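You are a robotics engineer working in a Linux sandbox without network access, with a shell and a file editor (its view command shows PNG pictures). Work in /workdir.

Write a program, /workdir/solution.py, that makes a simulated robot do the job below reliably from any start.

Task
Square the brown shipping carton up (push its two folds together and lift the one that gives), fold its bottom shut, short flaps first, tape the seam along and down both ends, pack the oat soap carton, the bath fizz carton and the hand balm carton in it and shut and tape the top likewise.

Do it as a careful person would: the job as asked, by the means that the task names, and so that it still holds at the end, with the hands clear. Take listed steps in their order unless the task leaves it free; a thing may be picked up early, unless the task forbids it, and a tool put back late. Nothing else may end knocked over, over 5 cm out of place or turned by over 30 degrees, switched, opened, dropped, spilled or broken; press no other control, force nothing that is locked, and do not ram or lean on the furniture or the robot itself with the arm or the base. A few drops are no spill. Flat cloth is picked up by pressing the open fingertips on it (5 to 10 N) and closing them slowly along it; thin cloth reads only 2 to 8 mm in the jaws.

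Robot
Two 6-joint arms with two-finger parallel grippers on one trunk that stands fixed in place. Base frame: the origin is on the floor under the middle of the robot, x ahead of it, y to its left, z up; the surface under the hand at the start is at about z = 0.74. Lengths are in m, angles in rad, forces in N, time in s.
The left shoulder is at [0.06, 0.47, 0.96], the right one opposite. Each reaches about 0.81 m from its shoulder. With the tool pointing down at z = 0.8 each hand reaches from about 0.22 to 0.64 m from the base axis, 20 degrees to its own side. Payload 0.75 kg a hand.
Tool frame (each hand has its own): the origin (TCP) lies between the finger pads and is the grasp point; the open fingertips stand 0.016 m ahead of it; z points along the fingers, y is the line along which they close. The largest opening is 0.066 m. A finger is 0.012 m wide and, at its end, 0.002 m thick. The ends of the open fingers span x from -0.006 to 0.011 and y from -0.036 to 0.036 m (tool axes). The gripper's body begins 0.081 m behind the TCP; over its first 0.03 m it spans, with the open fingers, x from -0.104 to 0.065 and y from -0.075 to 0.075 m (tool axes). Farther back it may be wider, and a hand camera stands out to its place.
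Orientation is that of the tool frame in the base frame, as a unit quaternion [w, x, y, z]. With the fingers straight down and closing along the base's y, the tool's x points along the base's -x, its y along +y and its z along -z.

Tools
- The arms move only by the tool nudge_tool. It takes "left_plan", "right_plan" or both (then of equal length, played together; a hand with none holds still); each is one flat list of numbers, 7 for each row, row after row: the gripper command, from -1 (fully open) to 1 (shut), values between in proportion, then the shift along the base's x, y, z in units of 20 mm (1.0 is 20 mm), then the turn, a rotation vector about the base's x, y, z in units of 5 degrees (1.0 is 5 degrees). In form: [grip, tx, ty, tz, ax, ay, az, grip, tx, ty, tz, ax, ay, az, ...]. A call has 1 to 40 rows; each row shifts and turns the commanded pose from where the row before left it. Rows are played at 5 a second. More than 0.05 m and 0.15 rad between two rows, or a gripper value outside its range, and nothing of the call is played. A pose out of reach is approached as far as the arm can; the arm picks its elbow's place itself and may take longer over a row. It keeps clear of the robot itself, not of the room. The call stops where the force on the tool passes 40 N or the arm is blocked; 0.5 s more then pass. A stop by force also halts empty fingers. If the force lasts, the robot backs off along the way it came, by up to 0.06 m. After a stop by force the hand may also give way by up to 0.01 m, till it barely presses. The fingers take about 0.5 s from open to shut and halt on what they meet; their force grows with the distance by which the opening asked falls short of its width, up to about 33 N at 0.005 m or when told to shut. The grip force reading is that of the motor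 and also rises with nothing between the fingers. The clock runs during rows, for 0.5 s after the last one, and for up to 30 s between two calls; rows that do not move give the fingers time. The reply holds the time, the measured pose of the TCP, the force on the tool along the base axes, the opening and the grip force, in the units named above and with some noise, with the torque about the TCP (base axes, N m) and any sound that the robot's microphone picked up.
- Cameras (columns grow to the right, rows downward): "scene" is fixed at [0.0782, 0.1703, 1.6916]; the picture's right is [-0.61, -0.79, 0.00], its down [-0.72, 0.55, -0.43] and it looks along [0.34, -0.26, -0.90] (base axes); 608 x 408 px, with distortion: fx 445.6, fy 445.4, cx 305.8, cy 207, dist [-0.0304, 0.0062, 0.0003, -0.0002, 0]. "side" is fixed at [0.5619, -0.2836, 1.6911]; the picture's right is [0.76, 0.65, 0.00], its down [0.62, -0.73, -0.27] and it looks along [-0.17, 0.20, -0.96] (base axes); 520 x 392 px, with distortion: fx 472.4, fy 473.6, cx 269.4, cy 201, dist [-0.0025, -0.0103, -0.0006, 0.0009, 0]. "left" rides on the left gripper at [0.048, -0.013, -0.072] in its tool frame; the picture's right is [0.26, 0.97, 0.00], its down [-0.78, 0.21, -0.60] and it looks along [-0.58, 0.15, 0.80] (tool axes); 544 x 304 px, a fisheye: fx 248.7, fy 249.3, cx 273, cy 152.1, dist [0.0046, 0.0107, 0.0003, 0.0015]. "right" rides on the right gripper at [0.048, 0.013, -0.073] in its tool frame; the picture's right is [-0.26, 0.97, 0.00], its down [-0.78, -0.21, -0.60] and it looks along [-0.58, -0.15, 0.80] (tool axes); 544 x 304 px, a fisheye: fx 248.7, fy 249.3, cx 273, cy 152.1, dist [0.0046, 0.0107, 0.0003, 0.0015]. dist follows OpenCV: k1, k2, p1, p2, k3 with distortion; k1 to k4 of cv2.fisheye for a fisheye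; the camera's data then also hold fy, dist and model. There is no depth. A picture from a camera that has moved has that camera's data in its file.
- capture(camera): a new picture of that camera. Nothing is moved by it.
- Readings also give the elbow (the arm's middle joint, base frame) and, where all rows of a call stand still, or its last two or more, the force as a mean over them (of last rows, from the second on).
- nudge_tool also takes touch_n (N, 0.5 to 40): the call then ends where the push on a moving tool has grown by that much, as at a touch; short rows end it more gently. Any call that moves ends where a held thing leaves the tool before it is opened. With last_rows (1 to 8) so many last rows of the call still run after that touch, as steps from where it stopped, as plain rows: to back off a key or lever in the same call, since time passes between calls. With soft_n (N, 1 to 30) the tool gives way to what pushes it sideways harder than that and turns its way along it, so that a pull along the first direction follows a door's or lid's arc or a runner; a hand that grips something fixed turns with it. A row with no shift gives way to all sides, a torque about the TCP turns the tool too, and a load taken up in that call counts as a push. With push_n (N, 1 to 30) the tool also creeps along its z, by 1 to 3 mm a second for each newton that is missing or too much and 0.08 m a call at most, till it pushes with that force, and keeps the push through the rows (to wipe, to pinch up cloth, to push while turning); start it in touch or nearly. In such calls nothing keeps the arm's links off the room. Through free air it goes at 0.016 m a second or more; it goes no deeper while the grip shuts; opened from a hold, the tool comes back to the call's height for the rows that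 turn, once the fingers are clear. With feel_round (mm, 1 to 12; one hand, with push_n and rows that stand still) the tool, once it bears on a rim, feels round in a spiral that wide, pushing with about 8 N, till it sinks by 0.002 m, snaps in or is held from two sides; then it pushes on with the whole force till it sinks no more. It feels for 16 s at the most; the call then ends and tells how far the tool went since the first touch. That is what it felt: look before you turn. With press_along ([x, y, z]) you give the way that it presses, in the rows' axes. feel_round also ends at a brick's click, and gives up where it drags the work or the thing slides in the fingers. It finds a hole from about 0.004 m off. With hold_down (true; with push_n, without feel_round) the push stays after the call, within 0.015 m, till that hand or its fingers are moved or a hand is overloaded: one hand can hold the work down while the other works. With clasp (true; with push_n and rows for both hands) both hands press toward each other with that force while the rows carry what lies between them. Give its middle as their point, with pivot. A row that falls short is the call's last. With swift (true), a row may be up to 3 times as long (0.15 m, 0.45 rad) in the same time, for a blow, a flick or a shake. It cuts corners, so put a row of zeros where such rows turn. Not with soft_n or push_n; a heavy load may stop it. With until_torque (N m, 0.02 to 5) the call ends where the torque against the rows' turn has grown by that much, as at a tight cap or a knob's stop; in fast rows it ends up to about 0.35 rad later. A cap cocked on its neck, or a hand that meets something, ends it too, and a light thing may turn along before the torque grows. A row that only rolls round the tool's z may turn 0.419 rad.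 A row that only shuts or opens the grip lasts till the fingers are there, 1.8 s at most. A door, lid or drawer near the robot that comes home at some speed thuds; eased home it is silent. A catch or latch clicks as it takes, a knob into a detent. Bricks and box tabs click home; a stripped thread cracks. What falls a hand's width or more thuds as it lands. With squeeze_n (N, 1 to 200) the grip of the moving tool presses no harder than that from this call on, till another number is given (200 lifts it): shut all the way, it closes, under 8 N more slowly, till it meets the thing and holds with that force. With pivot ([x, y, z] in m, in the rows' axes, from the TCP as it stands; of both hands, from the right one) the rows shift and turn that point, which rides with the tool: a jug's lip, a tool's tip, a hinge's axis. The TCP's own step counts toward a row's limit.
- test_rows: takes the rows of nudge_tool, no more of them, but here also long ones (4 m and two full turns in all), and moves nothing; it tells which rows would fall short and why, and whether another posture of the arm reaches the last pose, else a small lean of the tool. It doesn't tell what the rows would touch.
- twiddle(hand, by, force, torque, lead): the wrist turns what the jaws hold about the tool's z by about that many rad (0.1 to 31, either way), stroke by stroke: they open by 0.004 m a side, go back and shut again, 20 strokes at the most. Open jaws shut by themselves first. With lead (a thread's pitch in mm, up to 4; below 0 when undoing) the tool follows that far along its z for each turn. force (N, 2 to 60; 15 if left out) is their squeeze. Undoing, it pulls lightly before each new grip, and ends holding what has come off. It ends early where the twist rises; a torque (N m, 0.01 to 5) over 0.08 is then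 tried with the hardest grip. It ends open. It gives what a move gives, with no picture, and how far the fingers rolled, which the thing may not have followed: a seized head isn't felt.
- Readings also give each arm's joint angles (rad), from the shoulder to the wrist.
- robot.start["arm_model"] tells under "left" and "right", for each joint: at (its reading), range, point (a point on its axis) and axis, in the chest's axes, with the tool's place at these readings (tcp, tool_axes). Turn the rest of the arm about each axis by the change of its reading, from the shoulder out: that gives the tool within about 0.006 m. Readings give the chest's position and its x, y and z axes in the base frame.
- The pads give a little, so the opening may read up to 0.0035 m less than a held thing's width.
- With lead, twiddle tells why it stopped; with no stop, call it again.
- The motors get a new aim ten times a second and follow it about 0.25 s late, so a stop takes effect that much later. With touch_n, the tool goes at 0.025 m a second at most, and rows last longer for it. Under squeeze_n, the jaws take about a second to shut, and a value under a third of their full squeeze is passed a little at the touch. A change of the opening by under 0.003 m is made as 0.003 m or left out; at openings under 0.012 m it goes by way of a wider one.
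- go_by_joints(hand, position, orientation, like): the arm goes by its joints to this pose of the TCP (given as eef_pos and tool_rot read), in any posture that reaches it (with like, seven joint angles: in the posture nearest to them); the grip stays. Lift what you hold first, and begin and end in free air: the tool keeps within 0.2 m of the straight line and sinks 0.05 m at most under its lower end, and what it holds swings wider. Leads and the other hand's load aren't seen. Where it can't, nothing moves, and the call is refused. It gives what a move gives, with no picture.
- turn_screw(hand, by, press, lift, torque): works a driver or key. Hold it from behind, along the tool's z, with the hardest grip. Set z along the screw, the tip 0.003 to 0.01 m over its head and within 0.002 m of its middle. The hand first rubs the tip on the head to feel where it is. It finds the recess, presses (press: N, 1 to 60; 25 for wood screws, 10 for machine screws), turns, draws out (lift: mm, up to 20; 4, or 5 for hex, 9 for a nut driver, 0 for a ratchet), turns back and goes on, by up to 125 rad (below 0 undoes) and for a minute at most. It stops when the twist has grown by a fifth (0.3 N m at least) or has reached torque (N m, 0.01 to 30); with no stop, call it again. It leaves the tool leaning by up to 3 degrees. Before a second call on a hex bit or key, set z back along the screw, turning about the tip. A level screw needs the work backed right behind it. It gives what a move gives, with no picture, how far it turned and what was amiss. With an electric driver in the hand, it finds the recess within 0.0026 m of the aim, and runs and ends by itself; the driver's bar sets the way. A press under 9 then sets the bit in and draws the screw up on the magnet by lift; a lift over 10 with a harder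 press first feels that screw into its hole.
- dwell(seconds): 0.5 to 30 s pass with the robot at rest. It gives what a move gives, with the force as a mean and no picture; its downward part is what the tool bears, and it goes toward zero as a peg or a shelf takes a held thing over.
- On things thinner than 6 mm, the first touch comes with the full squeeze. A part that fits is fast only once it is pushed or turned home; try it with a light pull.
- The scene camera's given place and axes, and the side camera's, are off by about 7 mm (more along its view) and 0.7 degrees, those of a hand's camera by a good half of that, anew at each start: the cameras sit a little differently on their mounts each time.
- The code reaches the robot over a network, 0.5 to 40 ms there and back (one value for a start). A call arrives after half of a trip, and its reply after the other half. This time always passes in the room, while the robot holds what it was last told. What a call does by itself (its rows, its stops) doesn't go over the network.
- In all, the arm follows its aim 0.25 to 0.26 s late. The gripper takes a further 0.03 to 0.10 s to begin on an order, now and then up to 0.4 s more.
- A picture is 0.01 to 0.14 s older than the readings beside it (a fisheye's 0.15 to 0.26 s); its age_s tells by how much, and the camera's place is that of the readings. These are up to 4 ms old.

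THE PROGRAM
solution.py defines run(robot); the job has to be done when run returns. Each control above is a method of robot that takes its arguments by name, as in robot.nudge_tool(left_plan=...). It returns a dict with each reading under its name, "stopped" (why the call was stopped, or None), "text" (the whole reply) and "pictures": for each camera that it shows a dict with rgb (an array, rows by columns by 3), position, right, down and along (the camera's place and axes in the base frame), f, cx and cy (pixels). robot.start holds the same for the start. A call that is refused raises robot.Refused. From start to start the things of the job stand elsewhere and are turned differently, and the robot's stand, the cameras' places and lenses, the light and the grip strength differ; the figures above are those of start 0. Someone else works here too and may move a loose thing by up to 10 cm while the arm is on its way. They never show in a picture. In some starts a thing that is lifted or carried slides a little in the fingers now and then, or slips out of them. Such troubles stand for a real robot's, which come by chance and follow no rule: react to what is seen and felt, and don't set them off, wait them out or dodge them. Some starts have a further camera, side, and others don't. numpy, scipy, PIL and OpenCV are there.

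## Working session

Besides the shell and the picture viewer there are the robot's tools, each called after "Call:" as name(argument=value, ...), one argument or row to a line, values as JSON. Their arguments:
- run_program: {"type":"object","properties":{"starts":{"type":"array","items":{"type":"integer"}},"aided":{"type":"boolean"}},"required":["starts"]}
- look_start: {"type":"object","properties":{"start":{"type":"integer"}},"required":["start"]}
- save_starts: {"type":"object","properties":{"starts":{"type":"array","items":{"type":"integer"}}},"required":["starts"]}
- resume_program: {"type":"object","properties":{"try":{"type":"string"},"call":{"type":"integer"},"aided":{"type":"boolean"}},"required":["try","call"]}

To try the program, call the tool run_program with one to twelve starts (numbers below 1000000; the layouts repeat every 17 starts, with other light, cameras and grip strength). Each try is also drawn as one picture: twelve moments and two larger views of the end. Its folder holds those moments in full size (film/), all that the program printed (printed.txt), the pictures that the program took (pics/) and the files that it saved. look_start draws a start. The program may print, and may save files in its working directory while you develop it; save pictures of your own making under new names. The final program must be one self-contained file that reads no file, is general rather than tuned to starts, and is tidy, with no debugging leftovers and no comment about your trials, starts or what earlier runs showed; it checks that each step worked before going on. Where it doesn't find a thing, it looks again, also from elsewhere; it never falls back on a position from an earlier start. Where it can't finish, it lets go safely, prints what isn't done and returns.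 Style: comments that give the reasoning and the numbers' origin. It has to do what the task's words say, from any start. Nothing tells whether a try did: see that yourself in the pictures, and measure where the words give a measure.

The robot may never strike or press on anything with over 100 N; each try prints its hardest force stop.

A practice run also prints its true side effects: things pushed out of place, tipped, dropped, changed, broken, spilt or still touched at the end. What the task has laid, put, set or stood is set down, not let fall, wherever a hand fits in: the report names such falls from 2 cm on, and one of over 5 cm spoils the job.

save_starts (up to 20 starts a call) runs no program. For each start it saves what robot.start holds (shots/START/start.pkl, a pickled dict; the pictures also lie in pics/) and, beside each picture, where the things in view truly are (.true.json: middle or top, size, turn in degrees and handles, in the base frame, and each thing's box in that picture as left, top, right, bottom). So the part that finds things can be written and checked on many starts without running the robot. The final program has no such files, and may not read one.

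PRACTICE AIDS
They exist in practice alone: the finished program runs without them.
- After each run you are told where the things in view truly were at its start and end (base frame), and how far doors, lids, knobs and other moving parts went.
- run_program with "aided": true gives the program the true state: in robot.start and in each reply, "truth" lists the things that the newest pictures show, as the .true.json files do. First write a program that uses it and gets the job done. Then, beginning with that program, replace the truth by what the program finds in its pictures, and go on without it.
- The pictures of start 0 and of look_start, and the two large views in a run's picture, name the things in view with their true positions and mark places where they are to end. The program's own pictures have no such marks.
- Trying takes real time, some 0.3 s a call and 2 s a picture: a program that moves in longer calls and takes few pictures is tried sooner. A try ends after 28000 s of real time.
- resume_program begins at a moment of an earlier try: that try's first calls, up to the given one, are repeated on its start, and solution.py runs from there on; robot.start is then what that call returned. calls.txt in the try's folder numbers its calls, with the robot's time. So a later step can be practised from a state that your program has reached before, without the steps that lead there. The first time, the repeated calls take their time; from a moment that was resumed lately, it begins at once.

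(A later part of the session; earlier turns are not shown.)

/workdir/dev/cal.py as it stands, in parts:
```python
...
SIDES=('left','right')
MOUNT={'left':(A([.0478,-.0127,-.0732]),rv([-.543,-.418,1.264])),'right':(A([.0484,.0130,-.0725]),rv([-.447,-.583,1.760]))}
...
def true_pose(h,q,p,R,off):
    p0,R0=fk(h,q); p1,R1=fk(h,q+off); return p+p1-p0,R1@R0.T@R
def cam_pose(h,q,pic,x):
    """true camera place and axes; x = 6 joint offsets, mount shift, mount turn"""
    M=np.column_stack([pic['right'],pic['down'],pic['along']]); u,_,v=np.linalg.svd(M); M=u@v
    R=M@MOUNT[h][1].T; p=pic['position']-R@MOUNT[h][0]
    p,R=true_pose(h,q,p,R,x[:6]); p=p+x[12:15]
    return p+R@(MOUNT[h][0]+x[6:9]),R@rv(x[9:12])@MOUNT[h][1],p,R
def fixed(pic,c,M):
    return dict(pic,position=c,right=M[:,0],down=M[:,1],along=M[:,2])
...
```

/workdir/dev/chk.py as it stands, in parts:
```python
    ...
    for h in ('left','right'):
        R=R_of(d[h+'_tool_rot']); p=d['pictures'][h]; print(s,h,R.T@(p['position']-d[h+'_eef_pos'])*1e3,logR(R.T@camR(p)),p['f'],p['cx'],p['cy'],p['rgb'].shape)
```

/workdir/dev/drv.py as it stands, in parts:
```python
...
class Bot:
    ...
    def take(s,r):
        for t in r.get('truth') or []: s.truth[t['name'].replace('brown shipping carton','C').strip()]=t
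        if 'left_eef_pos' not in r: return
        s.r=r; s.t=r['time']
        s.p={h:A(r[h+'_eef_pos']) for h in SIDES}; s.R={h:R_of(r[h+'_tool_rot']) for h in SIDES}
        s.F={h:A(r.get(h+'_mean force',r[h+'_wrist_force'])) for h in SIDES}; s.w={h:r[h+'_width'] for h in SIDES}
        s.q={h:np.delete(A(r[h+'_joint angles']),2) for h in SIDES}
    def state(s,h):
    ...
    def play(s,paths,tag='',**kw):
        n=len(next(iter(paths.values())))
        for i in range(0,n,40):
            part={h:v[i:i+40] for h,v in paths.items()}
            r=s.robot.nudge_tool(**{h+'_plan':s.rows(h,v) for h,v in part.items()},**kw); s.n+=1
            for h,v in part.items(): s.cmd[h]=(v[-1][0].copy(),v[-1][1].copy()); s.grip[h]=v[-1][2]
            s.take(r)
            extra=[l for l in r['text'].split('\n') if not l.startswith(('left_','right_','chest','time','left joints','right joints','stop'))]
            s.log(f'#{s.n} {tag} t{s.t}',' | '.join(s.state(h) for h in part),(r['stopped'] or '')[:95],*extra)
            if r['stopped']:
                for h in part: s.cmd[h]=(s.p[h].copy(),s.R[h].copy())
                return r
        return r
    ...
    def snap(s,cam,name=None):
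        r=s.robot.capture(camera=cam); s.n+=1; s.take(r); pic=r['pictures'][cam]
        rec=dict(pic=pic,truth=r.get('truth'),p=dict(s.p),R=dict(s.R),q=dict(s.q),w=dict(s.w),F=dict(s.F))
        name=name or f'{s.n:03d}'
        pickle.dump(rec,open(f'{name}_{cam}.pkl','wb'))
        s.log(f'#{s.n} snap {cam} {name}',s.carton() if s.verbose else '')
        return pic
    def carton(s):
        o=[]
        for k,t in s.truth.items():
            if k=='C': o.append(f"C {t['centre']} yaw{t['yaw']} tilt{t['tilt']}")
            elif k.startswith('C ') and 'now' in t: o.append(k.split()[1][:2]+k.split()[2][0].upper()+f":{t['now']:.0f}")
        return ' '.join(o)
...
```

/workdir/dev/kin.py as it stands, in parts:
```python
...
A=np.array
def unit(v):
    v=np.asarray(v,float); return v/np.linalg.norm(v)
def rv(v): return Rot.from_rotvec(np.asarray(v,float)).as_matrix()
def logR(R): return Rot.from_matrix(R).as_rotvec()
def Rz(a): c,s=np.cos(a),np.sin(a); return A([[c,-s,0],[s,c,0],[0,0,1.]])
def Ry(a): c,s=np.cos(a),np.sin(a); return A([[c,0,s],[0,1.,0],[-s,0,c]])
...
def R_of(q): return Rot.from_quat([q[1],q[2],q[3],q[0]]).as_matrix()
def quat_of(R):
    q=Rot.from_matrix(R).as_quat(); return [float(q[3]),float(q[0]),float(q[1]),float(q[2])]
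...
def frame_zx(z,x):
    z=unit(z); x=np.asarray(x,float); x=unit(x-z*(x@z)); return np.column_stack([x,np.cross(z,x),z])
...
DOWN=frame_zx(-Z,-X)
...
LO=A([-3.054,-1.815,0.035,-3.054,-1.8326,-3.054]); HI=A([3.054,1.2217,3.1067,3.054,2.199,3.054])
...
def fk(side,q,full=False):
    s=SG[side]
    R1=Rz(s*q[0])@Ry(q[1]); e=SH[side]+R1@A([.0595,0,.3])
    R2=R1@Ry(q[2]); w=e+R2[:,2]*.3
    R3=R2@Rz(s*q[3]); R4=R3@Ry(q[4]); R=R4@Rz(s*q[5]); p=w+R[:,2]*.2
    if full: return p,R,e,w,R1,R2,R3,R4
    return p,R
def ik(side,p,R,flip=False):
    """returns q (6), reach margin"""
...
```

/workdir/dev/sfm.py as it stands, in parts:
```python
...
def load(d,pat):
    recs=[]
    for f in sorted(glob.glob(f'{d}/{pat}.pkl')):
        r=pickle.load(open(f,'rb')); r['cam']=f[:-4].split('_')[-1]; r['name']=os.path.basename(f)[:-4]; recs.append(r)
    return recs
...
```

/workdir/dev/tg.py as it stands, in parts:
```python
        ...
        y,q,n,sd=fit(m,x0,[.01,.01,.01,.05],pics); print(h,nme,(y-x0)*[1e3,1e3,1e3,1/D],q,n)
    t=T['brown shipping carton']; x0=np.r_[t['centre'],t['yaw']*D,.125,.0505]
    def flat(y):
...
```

```bash
cd /workdir/dev
python3 - <<'EOF'
import numpy as np
x=np.load('cal8.npy'); x[12:15]+=[.002,-.0065,-.0015]; x[27:30]+=[.002,-.0065,-.0015]; np.save('calT8.npy',x)
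EOF
cat > bot.py <<'EOF'
from cal import *
import pickle,os
np.set_printoptions(precision=4,suppress=True,linewidth=160)
def tilt(az,t,spin=0): return Rz(az)@Ry(-t)@DOWN@Rz(spin)
def tip(p,R): return A(p,float)-.016*R[:,2]
def G(w): return 1-2*w/.066
def look_pose(h,eye,target,up=.35,xhint=-X):
    c,M=MOUNT[h]; d=unit(M[:,2]*np.cos(up)-M[:,1]*np.sin(up))
    R=frame_zx(A(target)-A(eye),xhint)@frame_zx(d,X).T
    return A(eye)-R@c,R
class Bot:
    def __init__(s,robot,x=None,resume=None):
        s.robot=robot; s.logf=open('log.txt','a'); s.truth={}; s.n=0; s.verbose=True
        x=np.zeros(30) if x is None else x; s.x={'left':x[:15],'right':x[15:]}
        s.take(robot.start)
        s.raw={h:(A(s.r[h+'_eef_pos']),R_of(s.r[h+'_tool_rot'])) for h in SIDES}
        s.cmd={h:(s.p[h].copy(),s.R[h].copy()) for h in SIDES}
        s.bias={h:np.zeros(6) for h in SIDES}
        s.grip={h:G(min(s.w[h],.066)) for h in SIDES}; s.mem={}
        if resume: s.__dict__.update(pickle.load(open(resume,'rb'))); s.take(robot.start)
    def mark(s,name):
        s.log(f'MARK {name} call {s.n}')
        pickle.dump({k:getattr(s,k) for k in ('raw','cmd','bias','grip','n','truth','mem','x')},open(f'mark_{name}.pk','wb'))
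    def log(s,*a): print(*a,file=s.logf); s.logf.flush()
    def take(s,r):
        s.fresh=set()
        for t in r.get('truth') or []: k=t['name'].replace('brown shipping carton','C').strip(); s.truth[k]=t; s.fresh.add(k)
        if 'left_eef_pos' not in r: return
        s.r=r; s.t=r['time']; s.p={}; s.R={}
        s.F={h:A(r.get(h+'_mean force',r[h+'_wrist_force'])) for h in SIDES}; s.w={h:r[h+'_width'] for h in SIDES}
        s.q={h:np.delete(A(r[h+'_joint angles']),2) for h in SIDES}
        for h in SIDES:
            p,s.R[h]=true_pose(h,s.q[h],A(r[h+'_eef_pos']),R_of(r[h+'_tool_rot']),s.x[h][:6]); s.p[h]=p+s.x[h][12:]
    def state(s,h):
        p,R=s.cmd[h]
        f=lambda v,n:'['+' '.join(f'{a:.{n}f}' for a in v)+']'
        return f"{h[0]}{f(s.p[h],3)} e{f((s.p[h]-p)*1e3,0)}{f(logR(s.R[h]@R.T)/D,0)} F{f(s.F[h],0)} w{s.w[h]*1e3:.0f}"
    def qraw(s,h,p,R,flip=None):
        q,m=ik(h,A(p,float)-s.x[h][12:],R,s.q[h][4]<0 if flip is None else flip); return q-s.x[h][:6],m
    def toraw(s,h,p,R):
        q,m=s.qraw(h,p+s.bias[h][:3],rv(s.bias[h][3:])@R)
        if m<0 or (q<LO).any() or (q>HI).any(): s.bad=(h,round(m,3),q.round(2))
        return fk(h,q)
    def play(s,paths,tag='',**kw):
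        n=len(next(iter(paths.values())))
        for i in range(0,n,40):
            part={h:v[i:i+40] for h,v in paths.items()}; plan={}; raws={}; s.bad=None
            for h,v in part.items():
                raws[h]=[s.raw[h]]+[s.toraw(h,p,R) for p,R,g in v]; rows=[]
                for (p,R),(pp,RR),w in zip(raws[h],raws[h][1:],v): rows+=[float(np.clip(w[2],-1,1)),*map(float,(pp-p)/.02),*map(float,logR(RR@R.T)/(5*D))]
                plan[h+'_plan']=rows
            if s.bad: s.log('LIMIT',s.bad)
            r=s.robot.nudge_tool(**plan,**kw); s.n+=1
            s.take(r); why=r['stopped'] or ''
            for h,v in part.items():
                s.cmd[h]=(v[-1][0].copy(),v[-1][1].copy()); s.grip[h]=v[-1][2]; s.raw[h]=raws[h][-1]
                if why or 'push_n' in kw or 'soft_n' in kw:
                    s.cmd[h]=(s.p[h].copy(),s.R[h].copy()); s.raw[h]=(A(r[h+'_eef_pos']),R_of(r[h+'_tool_rot'])); s.bias[h]=np.zeros(6)
            extra=[l for l in r['text'].split('\n') if not l.startswith(('left_','right_','chest','time','left joints','right joints','stop'))]
            s.log(f'#{s.n} {tag} t{s.t:.0f}',' | '.join(s.state(h) for h in part),why[11:80].replace('the force on the tool','F'),*extra)
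            if why: return r
        return r
    def line(s,h,way,step=.025,turn=6*D,n=None):
        out=[]; p,R=s.cmd[h]; g=s.grip[h]
        for w in way:
            pp=p if w[0] is None else A(w[0],float); RR=R if w[1] is None else w[1]; g=w[2] if len(w)>2 and w[2] is not None else g
            v=logR(RR@R.T); k=n or max(1,int(np.ceil(max(np.linalg.norm(pp-p)/step,np.linalg.norm(v)/turn))))
            out+=[(p+(pp-p)*j/k,rv(v*j/k)@R,g) for j in range(1,k+1)]; p,R=pp,RR
        return out
    def path(s,h,way,step=.025,turn=6*D,tag='',hold=0,**kw):
        path=s.line(h,way,step,turn); return s.play({h:path+[path[-1]]*hold},tag,**kw)
    def go(s,h,p=None,R=None,g=None,**kw): return s.path(h,[(p,R,g)],**kw)
    def go2(s,L,Rr,step=.025,turn=6*D,tag='',hold=0,**kw):
        n=max(len(s.line('left',[L],step,turn)),len(s.line('right',[Rr],step,turn)))
        P={'left':s.line('left',[L],n=n),'right':s.line('right',[Rr],n=n)}
        return s.play({h:v+[v[-1]]*hold for h,v in P.items()},tag,**kw)
    def trim(s,*hs,n=2,tol=.0012):
        for _ in range(n):
            e={h:np.r_[s.cmd[h][0]-s.p[h],logR(s.cmd[h][1]@s.R[h].T)] for h in hs}
            todo=[h for h in hs if np.linalg.norm(e[h][:3])>tol or np.linalg.norm(e[h][3:])>.012]
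            if not todo: break
            for h in todo: s.bias[h]+=e[h]
            s.play({h:[(*s.cmd[h],s.grip[h])]*3 for h in todo},'trim')
    def joints(s,h,p,R,tag='',flip=False):
        q,m=s.qraw(h,p,R,flip); pr,Rr=fk(h,q)
        if m<0: s.log('LIMIT J',m)
        s.n+=1; r=s.robot.go_by_joints(hand=h,position=[float(x) for x in pr],orientation=quat_of(Rr),like=[float(x) for x in np.insert(q,2,0)])
        s.take(r); s.cmd[h]=(A(p,float),R.copy()); s.raw[h]=(pr,Rr); s.bias[h]=np.zeros(6); s.log(f'#{s.n} J {tag} t{s.t:.0f}',s.state(h),r['stopped'] or '')
        return r
    def dwell(s,t):
        s.take(s.robot.dwell(seconds=t)); s.n+=1
    def snap(s,cam,name=None):
        r=s.robot.capture(camera=cam); s.n+=1; s.take(r); raw=pic=r['pictures'][cam]
        if cam in SIDES: pic=fixed(pic,*cam_pose(cam,s.q[cam],pic,s.x[cam])[:2])
        rec=dict(pic=pic,raw={k:v for k,v in raw.items() if k!='rgb'},truth=r.get('truth'),p=dict(s.p),R=dict(s.R),q=dict(s.q),w=dict(s.w),F=dict(s.F),x=dict(s.x))
        name=name or f'{s.n:03d}'
        pickle.dump(rec,open(f'{name}_{cam}.pkl','wb'))
        s.log(f'#{s.n} snap {cam} {name}',s.carton() if s.verbose else '')
        return pic
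    def carton(s):
        o=[]
        for k,t in sorted(s.truth.items()):
            if k not in s.fresh: continue
            if k=='C' or 'gun' in k: o.append(f"{k[-3:]}{t['centre']} y{t['yaw']:.0f} t{t['tilt']:.0f}")
            elif k.startswith('C ') and 'now' in t: o.append(k.split()[1][:1]+k.split()[2][0].upper()+f"{t['now']:.0f}")
        return ' '.join(o)
EOF
cd ..; cat > solution.py <<'EOF'
import sys; sys.path.insert(0,'/workdir/dev')
from bot import *
def run(robot):
    b=Bot(robot,np.load('/workdir/dev/calT8.npy'))
    b.go2(([.3,.3,1.05],DOWN),([.3,-.45,1.05],DOWN))
    b.snap('side','a')
    c=b.truth['C']; yaw=c['yaw']*D; o=A([*c['centre'][:2],.74]); eu=Rz(yaw)@X; ev=Rz(yaw)@Y
    P=lambda u,v,z:o+u*eu+v*ev+z*Z
    RL=tilt(yaw,20*D); RR=tilt(yaw+np.pi,15*D)
    L=lambda u,z:(tip(P(u,0,z),RL),RL,-.8); Rr=lambda u,z:(tip(P(u,0,z),RR),RR,-.8)
    b.go2(L(-.13,.08),Rr(.28,.08))
    b.go2(L(-.13,.012),Rr(.28,.012),step=.012,hold=3); b.trim(*SIDES)
    b.go('left',*L(-.13,-.01),step=.003,touch_n=3)
    b.go('right',*Rr(.28,-.01),step=.003,touch_n=3)
    zl=(b.p['left']+.016*RL[:,2])[2]-.74; zr=(b.p['right']+.016*RR[:,2])[2]-.74; b.log(zl,zr)
    b.go2(L(-.118,zl+.002),Rr(.272,zr+.002),step=.004,hold=3); b.trim(*SIDES)
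    b.snap('left','b');b.snap('right','b')
    b.mark('fold')
    for k in range(5):
        b.go2(L(-.118,zl+.002),Rr(.272-.004*(k+1),zr+.002),step=.004,hold=2)
        b.snap('scene',f'd{k}')
    for th in [5,10,20,40,60,80,95]:
        b.go('right',*Rr(.11+.137*np.cos(th*D)+.004*np.sin(th*D),zr+.137*np.sin(th*D)),step=.008)
        b.snap('scene',f'e{th}')
    b.go('right',*Rr(.2,.16),step=.008)
    b.snap('scene','f')
    b.dwell(10)
    b.snap('scene','g')
EOF
```

```text
(no output)
```

Call:
run_program(
  starts=[8],
  aided=true,
)

```text
start 8: the program ran to its end; ended at 52 s after 41 calls; force stops 0; side effects: none; picture: runs/006_start8/film.png
truly, at the start (base frame, m): brown shipping carton middle [0.401, -0.083, 0.742], turned -76.0 degrees; oat soap carton middle [0.41, 0.243, 0.764], turned -52.0 degrees; brown shipping carton inside top [0.358, -0.094, 0.818], turned -76.0 degrees; bath fizz carton middle [0.484, 0.281, 0.768], turned -52.0 degrees; hand balm carton middle [0.545, 0.334, 0.765], turned -52.0 degrees; green work board middle [0.48, 0.284, 0.744], turned -52.0 degrees; brown shipping carton left bottom flap middle [0.31, -0.069, 0.748], turned to 0.0 degrees (shut 90.0, open 0.0); brown shipping carton front bottom flap middle [0.315, -0.104, 0.742], turned to 0.0 degrees (shut 90.0, open 0.0); brown shipping carton left wall middle [0.392, -0.049, 0.748], turned to 2.0 degrees (shut 90.0, open 0.0); brown shipping carton left top flap middle [0.475, -0.028, 0.748], turned to 0.0 degrees (shut 90.0, open 0.0); brown shipping carton back bottom flap middle [0.351, -0.25, 0.751], turned to 0.0 degrees (shut 90.0, open 0.0); brown shipping carton front top flap middle [0.487, -0.062, 0.742], turned to 0.0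 degrees (shut 90.0, open 0.0); brown shipping carton back wall middle [0.437, -0.228, 0.751], turned to 178.0 degrees (shut 90.0, open 0.0); brown shipping carton right bottom flap middle [0.363, -0.283, 0.744], turned to -0.0 degrees (shut 90.0, open 0.0); brown shipping carton right wall middle [0.446, -0.263, 0.744], turned to 2.0 degrees (shut 90.0, open 0.0); brown shipping carton back top flap middle [0.523, -0.207, 0.751], turned to 0.0 degrees (shut 90.0, open 0.0)
truly, at the end (base frame, m): brown shipping carton middle [0.408, -0.069, 0.742], turned -76.0 degrees; oat soap carton middle [0.41, 0.243, 0.764], turned -52.0 degrees; brown shipping carton inside top [0.365, -0.08, 0.818], turned -76.0 degrees; bath fizz carton middle [0.484, 0.281, 0.768], turned -52.0 degrees; hand balm carton middle [0.545, 0.334, 0.765], turned -52.0 degrees; brown shipping carton left wall middle [0.399, -0.035, 0.748], turned to 2.0 degrees (shut 90.0, open 0.0); brown shipping carton left bottom flap middle [0.317, -0.056, 0.748], turned to 0.2 degrees (shut 90.0, open 0.0); brown shipping carton left top flap middle [0.481, -0.013, 0.748], turned to 0.2 degrees (shut 90.0, open 0.0); brown shipping carton front bottom flap middle [0.322, -0.091, 0.742], turned to 0.2 degrees (shut 90.0, open 0.0); brown shipping carton front top flap middle [0.494, -0.046, 0.742], turned to 0.2 degrees (shut 90.0, open 0.0); brown shipping carton right wall middle [0.454, -0.248, 0.744], turned to 2.0 degrees (shut 90.0, open 0.0); brown shipping carton back wall middle [0.445, -0.214, 0.751], turned to 178.0 degrees (shut 90.0, open 0.0); brown shipping carton right bottom flap middle [0.372, -0.269, 0.744], turned to -0.0 degrees (shut 90.0, open 0.0); brown shipping carton back bottom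 flap middle [0.359, -0.236, 0.751], turned to 0.5 degrees (shut 90.0, open 0.0); brown shipping carton right top flap middle [0.536, -0.227, 0.744], turned to -0.0 degrees (shut 90.0, open 0.0); brown shipping carton back top flap middle [0.531, -0.192, 0.751], turned to 0.5 degrees (shut 90.0, open 0.0)
truly, parts that move: brown shipping carton left bottom flap turns from 90 (shut) to 0 (open) degrees: 0 at the start, 0 to 0.2 on the way, 0.2 at the end; brown shipping carton front bottom flap turns from 90 (shut) to 0 (open) degrees: 0 at the start, 0 to 0.2 on the way, 0.2 at the end; brown shipping carton left wall turns from 90 (shut) to 0 (open) degrees: 2 at the start, 2 to 2 on the way, 2 at the end; brown shipping carton left top flap turns from 90 (shut) to 0 (open) degrees: 0 at the start, 0 to 0.2 on the way, 0.2 at the end; brown shipping carton back bottom flap turns from 90 (shut) to 0 (open) degrees: 0 at the start, 0 to 0.5 on the way, 0.5 at the end; brown shipping carton front top flap turns from 90 (shut) to 0 (open) degrees: 0 at the start, 0 to 0.2 on the way, 0.2 at the end; brown shipping carton back wall turns from 90 (shut) to 0 (open) degrees: 178 at the start, 178 to 178 on the way, 178 at the end; brown shipping carton right bottom flap turns from 90 (shut) to 0 (open) degrees: -0 at the start, -0 to -0 on the way, -0 at the end
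```

```bash
cd /workdir; cat runs/006*/log.txt | cut -c1-200; python3 mont.py last 'b_*,d4*,e10*,e40*,e60*,e80*,e95*,g*' 3 1
```

```text
#1  t4 l[0.303 0.298 1.052] e[3 -2 2][-0 -0 0] F[2 -1 0] w66 | r[0.301 -0.450 1.055] e[1 -0 5][1 0 -0] F[2 0 2] w66 
#2 snap side a C[0.401, -0.083, 0.742] y-76 t0 bB0 bW178 rB-0 rT-0 rW2 gun[0.464, -0.5, 0.769] y25 t0
#3  t8 l[0.365 0.054 0.836] e[-3 6 1][0 1 -0] F[-2 1 1] w59 | r[0.464 -0.362 0.838] e[-6 -3 3][-0 2 0] F[-3 -0 -0] w59 
#4  t10 l[0.367 0.049 0.772] e[-1 1 5][-1 1 -1] F[0 -1 1] w59 | r[0.468 -0.360 0.774] e[-2 -1 6][0 2 0] F[1 0 1] w59 
#5 trim t11 l[0.369 0.051 0.766] e[1 2 -1][0 0 0] F[0 0 0] w59 | r[0.470 -0.360 0.767] e[1 -1 -1][0 -0 -0] F[1 -0 1] w59 
#6 trim t12 l[0.368 0.049 0.765] e[-0 1 -2][0 -0 0] F[-1 1 1] w59 | r[0.468 -0.358 0.766] e[-2 0 -2][0 0 0] F[-1 0 0] w59 
#7  t14 l[0.367 0.050 0.757] e[0 0 0][0 0 0] F[0 0 2] w59 row 5 (left hand): F changed by as much as was as
#8  t16 r[0.469 -0.359 0.756] e[0 0 0][0 0 0] F[-1 -0 -0] w59 row 7 (right hand): F changed by as much as was a
0.0021583184896138974 0.0009065455746126716
#9  t18 l[0.372 0.039 0.762] e[1 2 3][-0 0 0] F[-2 2 1] w59 | r[0.468 -0.356 0.757] e[-0 -5 -2][-0 0 -1] F[1 -2 2] w59 
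#10 trim t19 l[0.370 0.036 0.759] e[-1 -1 -0][-0 -0 -0] F[-1 2 1] w59 | r[0.465 -0.347 0.757] e[-3 4 -1][-0 0 0] F[-0 0 -1] w59 
#11 trim t20 r[0.466 -0.349 0.757] e[-2 2 -1][0 0 0] F[-0 -0 -1] w59 
#12 snap left b C[0.401, -0.083, 0.742] y-76 t0 bB0 bT0 bW178 fB0 lB0 lT0 lW2 rB-0 rT-0 rW2 gun[0.464, -0.5, 0.769] y25 t0
#13 snap right b C[0.401, -0.083, 0.742] y-76 t0 bB0 bT0 bW178 fB0 lB0 lT0 lW2 rB-0 rT-0 rW2 gun[0.464, -0.5, 0.769] y25 t0
MARK fold call 13
#14  t21 l[0.371 0.036 0.759] e[-1 -1 -0][-0 -0 -0] F[-1 1 1] w59 | r[0.466 -0.347 0.757] e[-1 0 -1][-0 0 0] F[1 -0 -1] w59 
#15 snap scene d0 C[0.401, -0.083, 0.742] y-76 t0 bB0 bT0 bW178 fB0 lB0 lT0 lW2 rB-0 rT-0 rW2 gun[0.464, -0.5, 0.769] y25 t0
#16  t23 l[0.370 0.036 0.759] e[-1 -1 -0][-0 -0 -0] F[-1 1 1] w59 | r[0.465 -0.343 0.757] e[-1 -0 -1][-0 0 0] F[1 -0 -1] w59 
#17 snap scene d1 C[0.401, -0.083, 0.742] y-76 t0 bB0 bT0 bW178 fB0 lB0 lT0 lW2 rB-0 rT-0 rW2 gun[0.464, -0.5, 0.769] y25 t0
#18  t24 l[0.371 0.036 0.759] e[-1 -1 -0][-0 -0 -0] F[-0 1 1] w59 | r[0.465 -0.340 0.757] e[0 -1 -1][-0 0 0] F[2 -1 -1] w59 
#19 snap scene d2 C[0.401, -0.08, 0.742] y-76 t0 bB0 bT0 bW178 fB0 lB0 lT0 lW2 rB-0 rT-0 rW2 gun[0.464, -0.5, 0.769] y25 t0
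#20  t25 l[0.371 0.036 0.759] e[-1 -1 -0][-0 -0 -0] F[-1 1 1] w59 | r[0.464 -0.336 0.757] e[0 -1 -1][-0 -0 0] F[2 -1 -1] w59 
#21 snap scene d3 C[0.401, -0.076, 0.742] y-77 t0 bB0 bT0 bW178 fB0 lB0 lT0 lW2 rB-0 rT-0 rW2 gun[0.464, -0.5, 0.769] y25 t0
#22  t26 l[0.371 0.036 0.759] e[-1 -1 -1][-0 -0 -0] F[-1 2 1] w59 | r[0.464 -0.334 0.757] e[1 -3 -1][-0 0 0] F[2 -1 -1] w59 
#23 snap scene d4 C[0.4, -0.075, 0.742] y-77 t0 bB0 bT0 bW178 fB0 fT0 lB0 lT0 lW2 rB-0 rT-0 rW2
#24  t27 r[0.464 -0.334 0.763] e[2 -7 -5][-0 0 -1] F[2 -3 -2] w59 
#25 snap scene e5 C[0.402, -0.074, 0.744] y-77 t1 bB0 bT0 bW178 fB0 fT0 lB0 lT0 lW2 rB-0 rT-0 rW2
#26  t28 r[0.464 -0.333 0.775] e[3 -8 -5][-0 0 -1] F[2 -4 -3] w59 
#27 snap scene e10 C[0.402, -0.073, 0.748] y-77 t3 bB0 bT0 bW178 fB0 fT0 lB0 lT0 lW2 rB-0 rT-0 rW2
#28  t30 r[0.462 -0.332 0.796] e[2 -12 -7][-0 0 -1] F[1 -4 -2] w59 
#29 snap scene e20 C[0.402, -0.073, 0.754] y-77 t6 bB0 bT0 bW178 fB0 fT0 lB0 lT0 lW2 rB-0 rT-0 rW2
#30  t31 r[0.463 -0.322 0.839] e[8 -24 -6][-1 -0 -1] F[2 -8 -0] w59 
#31 snap scene e40 C[0.403, -0.069, 0.766] y-77 t13 bB0 bT0 bW178 fB0 fT0 lB0 lT0 lW2 rB-0 rT-0 rW2
#32  t33 r[0.468 -0.311 0.871] e[22 -48 -4][-2 -1 -1] F[3 -17 3] w59 
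#33 snap scene e60 C[0.405, -0.065, 0.775] y-76 t18 bB0 bT0 bW178 fB0 fT0 lB0 lT0 lW2 rB-0 rT-0 rW2
#34  t34 r[0.472 -0.306 0.879] e[0 0 0][0 0 0] F[1 0 -0] w59 row 5 (right hand): the arm was blocked (hand on something outside); 
#35 snap scene e80 C[0.407, -0.062, 0.778] y-75 t19 bB0 bT0 bW178 fB0 fT0 lB0 lT0 lW2 rB-0 rT-0 rW2
#36  t38 r[0.426 -0.190 0.892] e[-1 -4 -1][-0 -1 -0] F[-3 -0 -1] w59 
#37 snap scene e95 C[0.408, -0.069, 0.742] y-76 t0 bB0 bT0 bW178 fB0 fT0 lB0 lT0 lW2 rB-0 rT-0 rW2
#38  t42 r[0.452 -0.281 0.909] e[2 1 -6][-1 1 -0] F[3 1 -2] w59 
#39 snap scene f C[0.408, -0.069, 0.742] y-76 t0 bB0 bT0 bW178 fB0 fT0 lB0 lT0 lW2 rB-0 rT-0 rW2
#41 snap scene g C[0.408, -0.069, 0.742] y-76 t0 bB0 bT0 bW178 fB0 fT0 lB0 lT0 lW2 rB-0 rT-0 rW2
```

View /workdir/v/m.png

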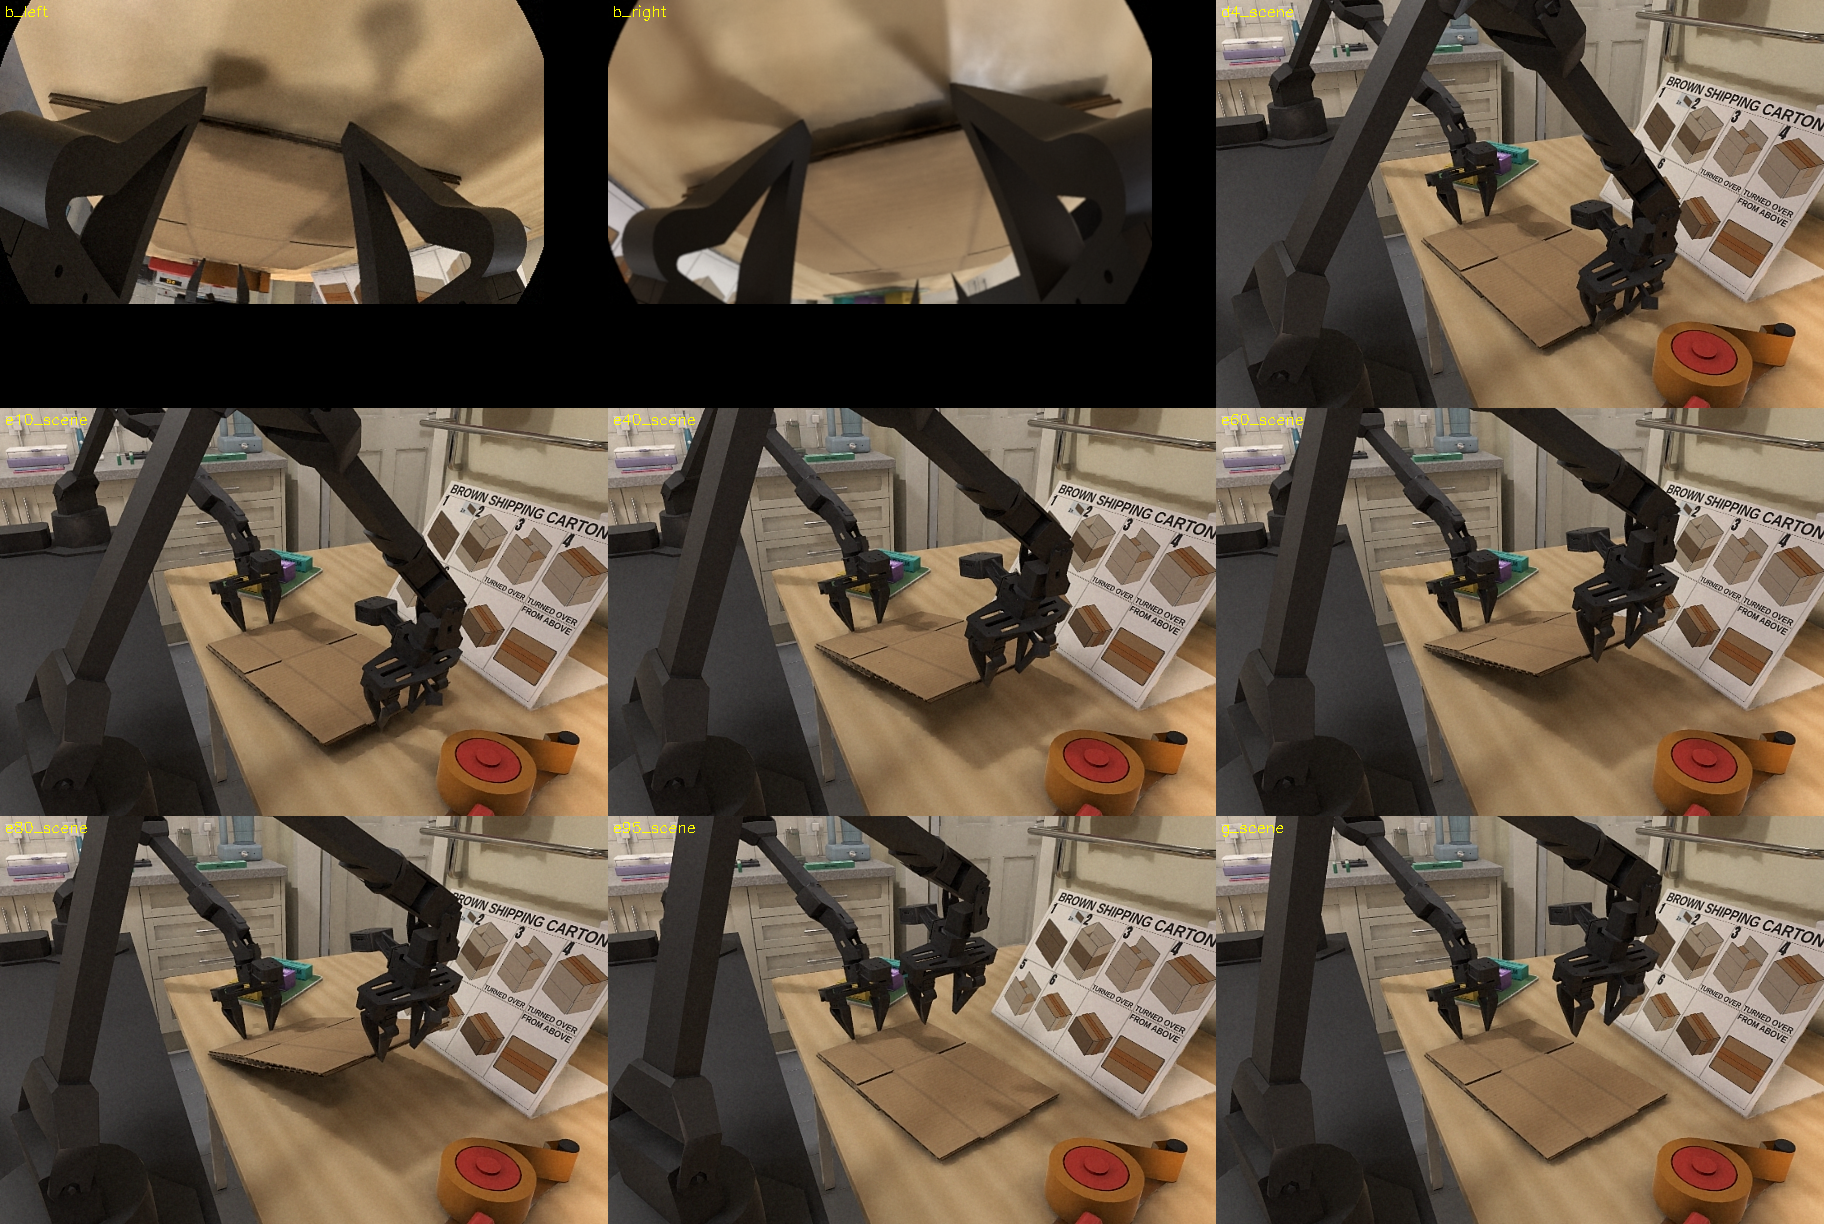

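```bash
cd /workdir; cat > solution.py <<'EOF'
import sys; sys.path.insert(0,'/workdir/dev')
from bot import *
def run(robot):
    b=Bot(robot,np.load('/workdir/dev/calT8.npy'),'/workdir/runs/006_start8/mark_fold.pk')
    c=b.truth['C']; yaw=c['yaw']*D; o=A([*c['centre'][:2],.74]); eu=Rz(yaw)@X; ev=Rz(yaw)@Y
    P=lambda u,v,z:o+u*eu+v*ev+z*Z
    RL=tilt(yaw,20*D); RR=tilt(yaw+np.pi,15*D)
    L=lambda u,z:(tip(P(u,0,z),RL),RL,-.8); Rr=lambda u,z:(tip(P(u,0,z),RR),RR,-.8)
    b.go('right',*Rr(.24,.003),step=.004,hold=2); b.snap('left','a'); b.snap('right','a')
    b.go('right',*Rr(.22,.003),step=.004,hold=2); b.snap('left','a2')
    b.go('right',*Rr(.22,.02),step=.004,hold=2); b.snap('left','b'); b.snap('right','b')
    for f in (20,25,30):
        b.play({'right':[(*b.cmd['right'],-.8)]*20},push_n=f,press_along=[float(a) for a in -eu],hold_down=True)
        b.snap('left',f'c{f}')
    b.snap('right','c'); b.snap('scene','c')
EOF
```

```text
(no output)
```

Call:
resume_program(
  try="006_start8",
  call=13,
  aided=true,
)

```text
start 8: the program ran to its end; ended at 37 s after 16 calls; force stops 0; side effects: carton left is still touched; picture: runs/007_start8/film.png
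truly, at the start (base frame, m): brown shipping carton middle [0.401, -0.083, 0.742], turned -76.0 degrees; oat soap carton middle [0.41, 0.243, 0.764], turned -52.0 degrees; brown shipping carton inside top [0.358, -0.094, 0.818], turned -76.0 degrees; bath fizz carton middle [0.484, 0.281, 0.768], turned -52.0 degrees; hand balm carton middle [0.545, 0.334, 0.765], turned -52.0 degrees; green work board middle [0.48, 0.284, 0.744], turned -52.0 degrees; brown shipping carton left bottom flap middle [0.31, -0.069, 0.748], turned to 0.0 degrees (shut 90.0, open 0.0); brown shipping carton front bottom flap middle [0.315, -0.104, 0.742], turned to 0.0 degrees (shut 90.0, open 0.0); brown shipping carton left wall middle [0.392, -0.049, 0.748], turned to 2.0 degrees (shut 90.0, open 0.0); brown shipping carton left top flap middle [0.475, -0.028, 0.748], turned to 0.0 degrees (shut 90.0, open 0.0); brown shipping carton back bottom flap middle [0.351, -0.25, 0.751], turned to 0.0 degrees (shut 90.0, open 0.0); brown shipping carton front top flap middle [0.487, -0.062, 0.742], turned to 0.0 degrees (shut 90.0, open 0.0); brown shipping carton back wall middle [0.437, -0.228, 0.751], turned to 178.0 degrees (shut 90.0, open 0.0); brown shipping carton right bottom flap middle [0.363, -0.283, 0.744], turned to -0.0 degrees (shut 90.0, open 0.0); brown shipping carton right wall middle [0.446, -0.263, 0.744], turned to 2.0 degrees (shut 90.0, open 0.0); brown shipping carton back top flap middle [0.523, -0.207, 0.751], turned to 0.0 degrees (shut 90.0, open 0.0)
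truly, at the end (base frame, m): brown shipping carton middle [0.406, -0.067, 0.742], turned -77.0 degrees; oat soap carton middle [0.41, 0.243, 0.764], turned -52.0 degrees; brown shipping carton inside top [0.363, -0.077, 0.819], turned -77.0 degrees; bath fizz carton middle [0.484, 0.281, 0.768], turned -52.0 degrees; hand balm carton middle [0.545, 0.334, 0.765], turned -52.0 degrees; brown shipping carton right wall middle [0.449, -0.247, 0.744], turned to 2.0 degrees (shut 90.0, open 0.0); brown shipping carton back wall middle [0.441, -0.213, 0.751], turned to 178.0 degrees (shut 90.0, open 0.0); brown shipping carton right bottom flap middle [0.367, -0.267, 0.744], turned to -0.0 degrees (shut 90.0, open 0.0); brown shipping carton left wall middle [0.398, -0.033, 0.748], turned to 2.0 degrees (shut 90.0, open 0.0); brown shipping carton back bottom flap middle [0.355, -0.233, 0.751], turned to 0.0 degrees (shut 90.0, open 0.0); brown shipping carton right top flap middle [0.532, -0.227, 0.744], turned to -0.0 degrees (shut 90.0, open 0.0); brown shipping carton back top flap middle [0.528, -0.192, 0.751], turned to 0.1 degrees (shut 90.0, open 0.0); brown shipping carton left bottom flap middle [0.316, -0.052, 0.748], turned to 0.0 degrees (shut 90.0, open 0.0); brown shipping carton left top flap middle [0.481, -0.013, 0.748], turned to 0.0 degrees (shut 90.0, open 0.0); brown shipping carton front bottom flap middle [0.32, -0.088, 0.742], turned to -0.0 degrees (shut 90.0, open 0.0); brown shipping carton front top flap middle [0.493, -0.046, 0.742], turned to 0.1 degrees (shut 90.0, open 0.0)
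truly, parts that move: brown shipping carton left bottom flap turns from 90 (shut) to 0 (open) degrees: 0 at the start, 0 to 0 on the way, 0 at the end; brown shipping carton front bottom flap turns from 90 (shut) to 0 (open) degrees: 0 at the start, 0 to 0 on the way, -0 at the end; brown shipping carton left wall turns from 90 (shut) to 0 (open) degrees: 2 at the start, 2 to 2 on the way, 2 at the end; brown shipping carton left top flap turns from 90 (shut) to 0 (open) degrees: 0 at the start, 0 to 0 on the way, 0 at the end; brown shipping carton back bottom flap turns from 90 (shut) to 0 (open) degrees: 0 at the start, 0 to 0 on the way, 0 at the end; brown shipping carton front top flap turns from 90 (shut) to 0 (open) degrees: 0 at the start, 0 to 0.1 on the way, 0.1 at the end; brown shipping carton back wall turns from 90 (shut) to 0 (open) degrees: 178 at the start, 178 to 178 on the way, 178 at the end; brown shipping carton right bottom flap turns from 90 (shut) to 0 (open) degrees: -0 at the start, -0 to -0 on the way, -0 at the end
```

```bash
cd /workdir; cat runs/007*/log.txt | cut -c1-260; python3 mont.py last 'b_*,c30*,c_*' 3 1.1
```

```text
#14  t23 r[0.465 -0.332 0.757] e[5 -12 -1][-0 -0 -0] F[2 -4 -1] w59 
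#15 snap left a C[0.404, -0.071, 0.742] y-77 t0 bB0 bT0 bW178 fB0 fT0 lB0 lT0 lW2 rB-0 rT-0 rW2
#16 snap right a C[0.404, -0.071, 0.742] y-77 t0 bB0 bT0 bW178 fB0 fT0 lB0 lT0 lW2 rB-0 rT-0 rW2
#17  t25 r[0.466 -0.331 0.757] e[10 -30 -1][-1 -1 -1] F[1 -11 4] w59 
#18 snap left a2 C[0.405, -0.07, 0.742] y-77 t0 bB0 bT0 bW178 fB0 fT0 lB0 lT0 lW2 rB-0 rT-0 rW2
#19  t27 r[0.464 -0.330 0.768] e[9 -30 -7][-1 -0 -1] F[2 -10 -2] w59 
#20 snap left b C[0.405, -0.07, 0.745] y-77 t2 bB0 bT0 bW178 fB0 fT0 lB0 lT0 lW2 rB-0 rT-0 rW2
#21 snap right b C[0.405, -0.07, 0.745] y-77 t2 bB0 bT0 bW178 fB0 fT0 lB0 lT0 lW2 rB-0 rT-0 rW2
#22  t32 r[0.468 -0.328 0.770] e[0 0 0][0 0 0] F[3 -18 -1] w59 
#23 snap left c20 C[0.406, -0.067, 0.746] y-77 t2 bB0 bT0 bW178 fB0 fT0 lB0 lT0 lW2 rB-0 rT-0 rW2
#24  t33 r[0.469 -0.327 0.770] e[0 0 0][0 0 0] F[4 -21 -0] w59 row 3 (right hand): the arm was blocked (hand on something outside); 
#25 snap left c25 C[0.406, -0.067, 0.742] y-77 t0 bB0 bT0 bW178 fB-0 fT0 lB0 lT0 lW2 rB-0 rT-0 rW2
#26  t37 r[0.447 -0.251 0.772] e[0 0 0][0 0 0] F[-1 -1 1] w59 
#27 snap left c30 C[0.406, -0.067, 0.742] y-77 t0 bB0 bT0 bW178 fB-0 fT0 lB0 lT0 lW2 rB-0 rT-0 rW2
#28 snap right c C[0.406, -0.067, 0.742] y-77 t0 bB0 bT0 bW178 fB-0 fT0 lB0 lT0 lW2 rB-0 rT-0 rW2
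#29 snap scene c C[0.406, -0.067, 0.742] y-77 t0 bB0 bT0 bW178 fB-0 fT0 lB0 lT0 lW2 rB-0 rT-0 rW2
```

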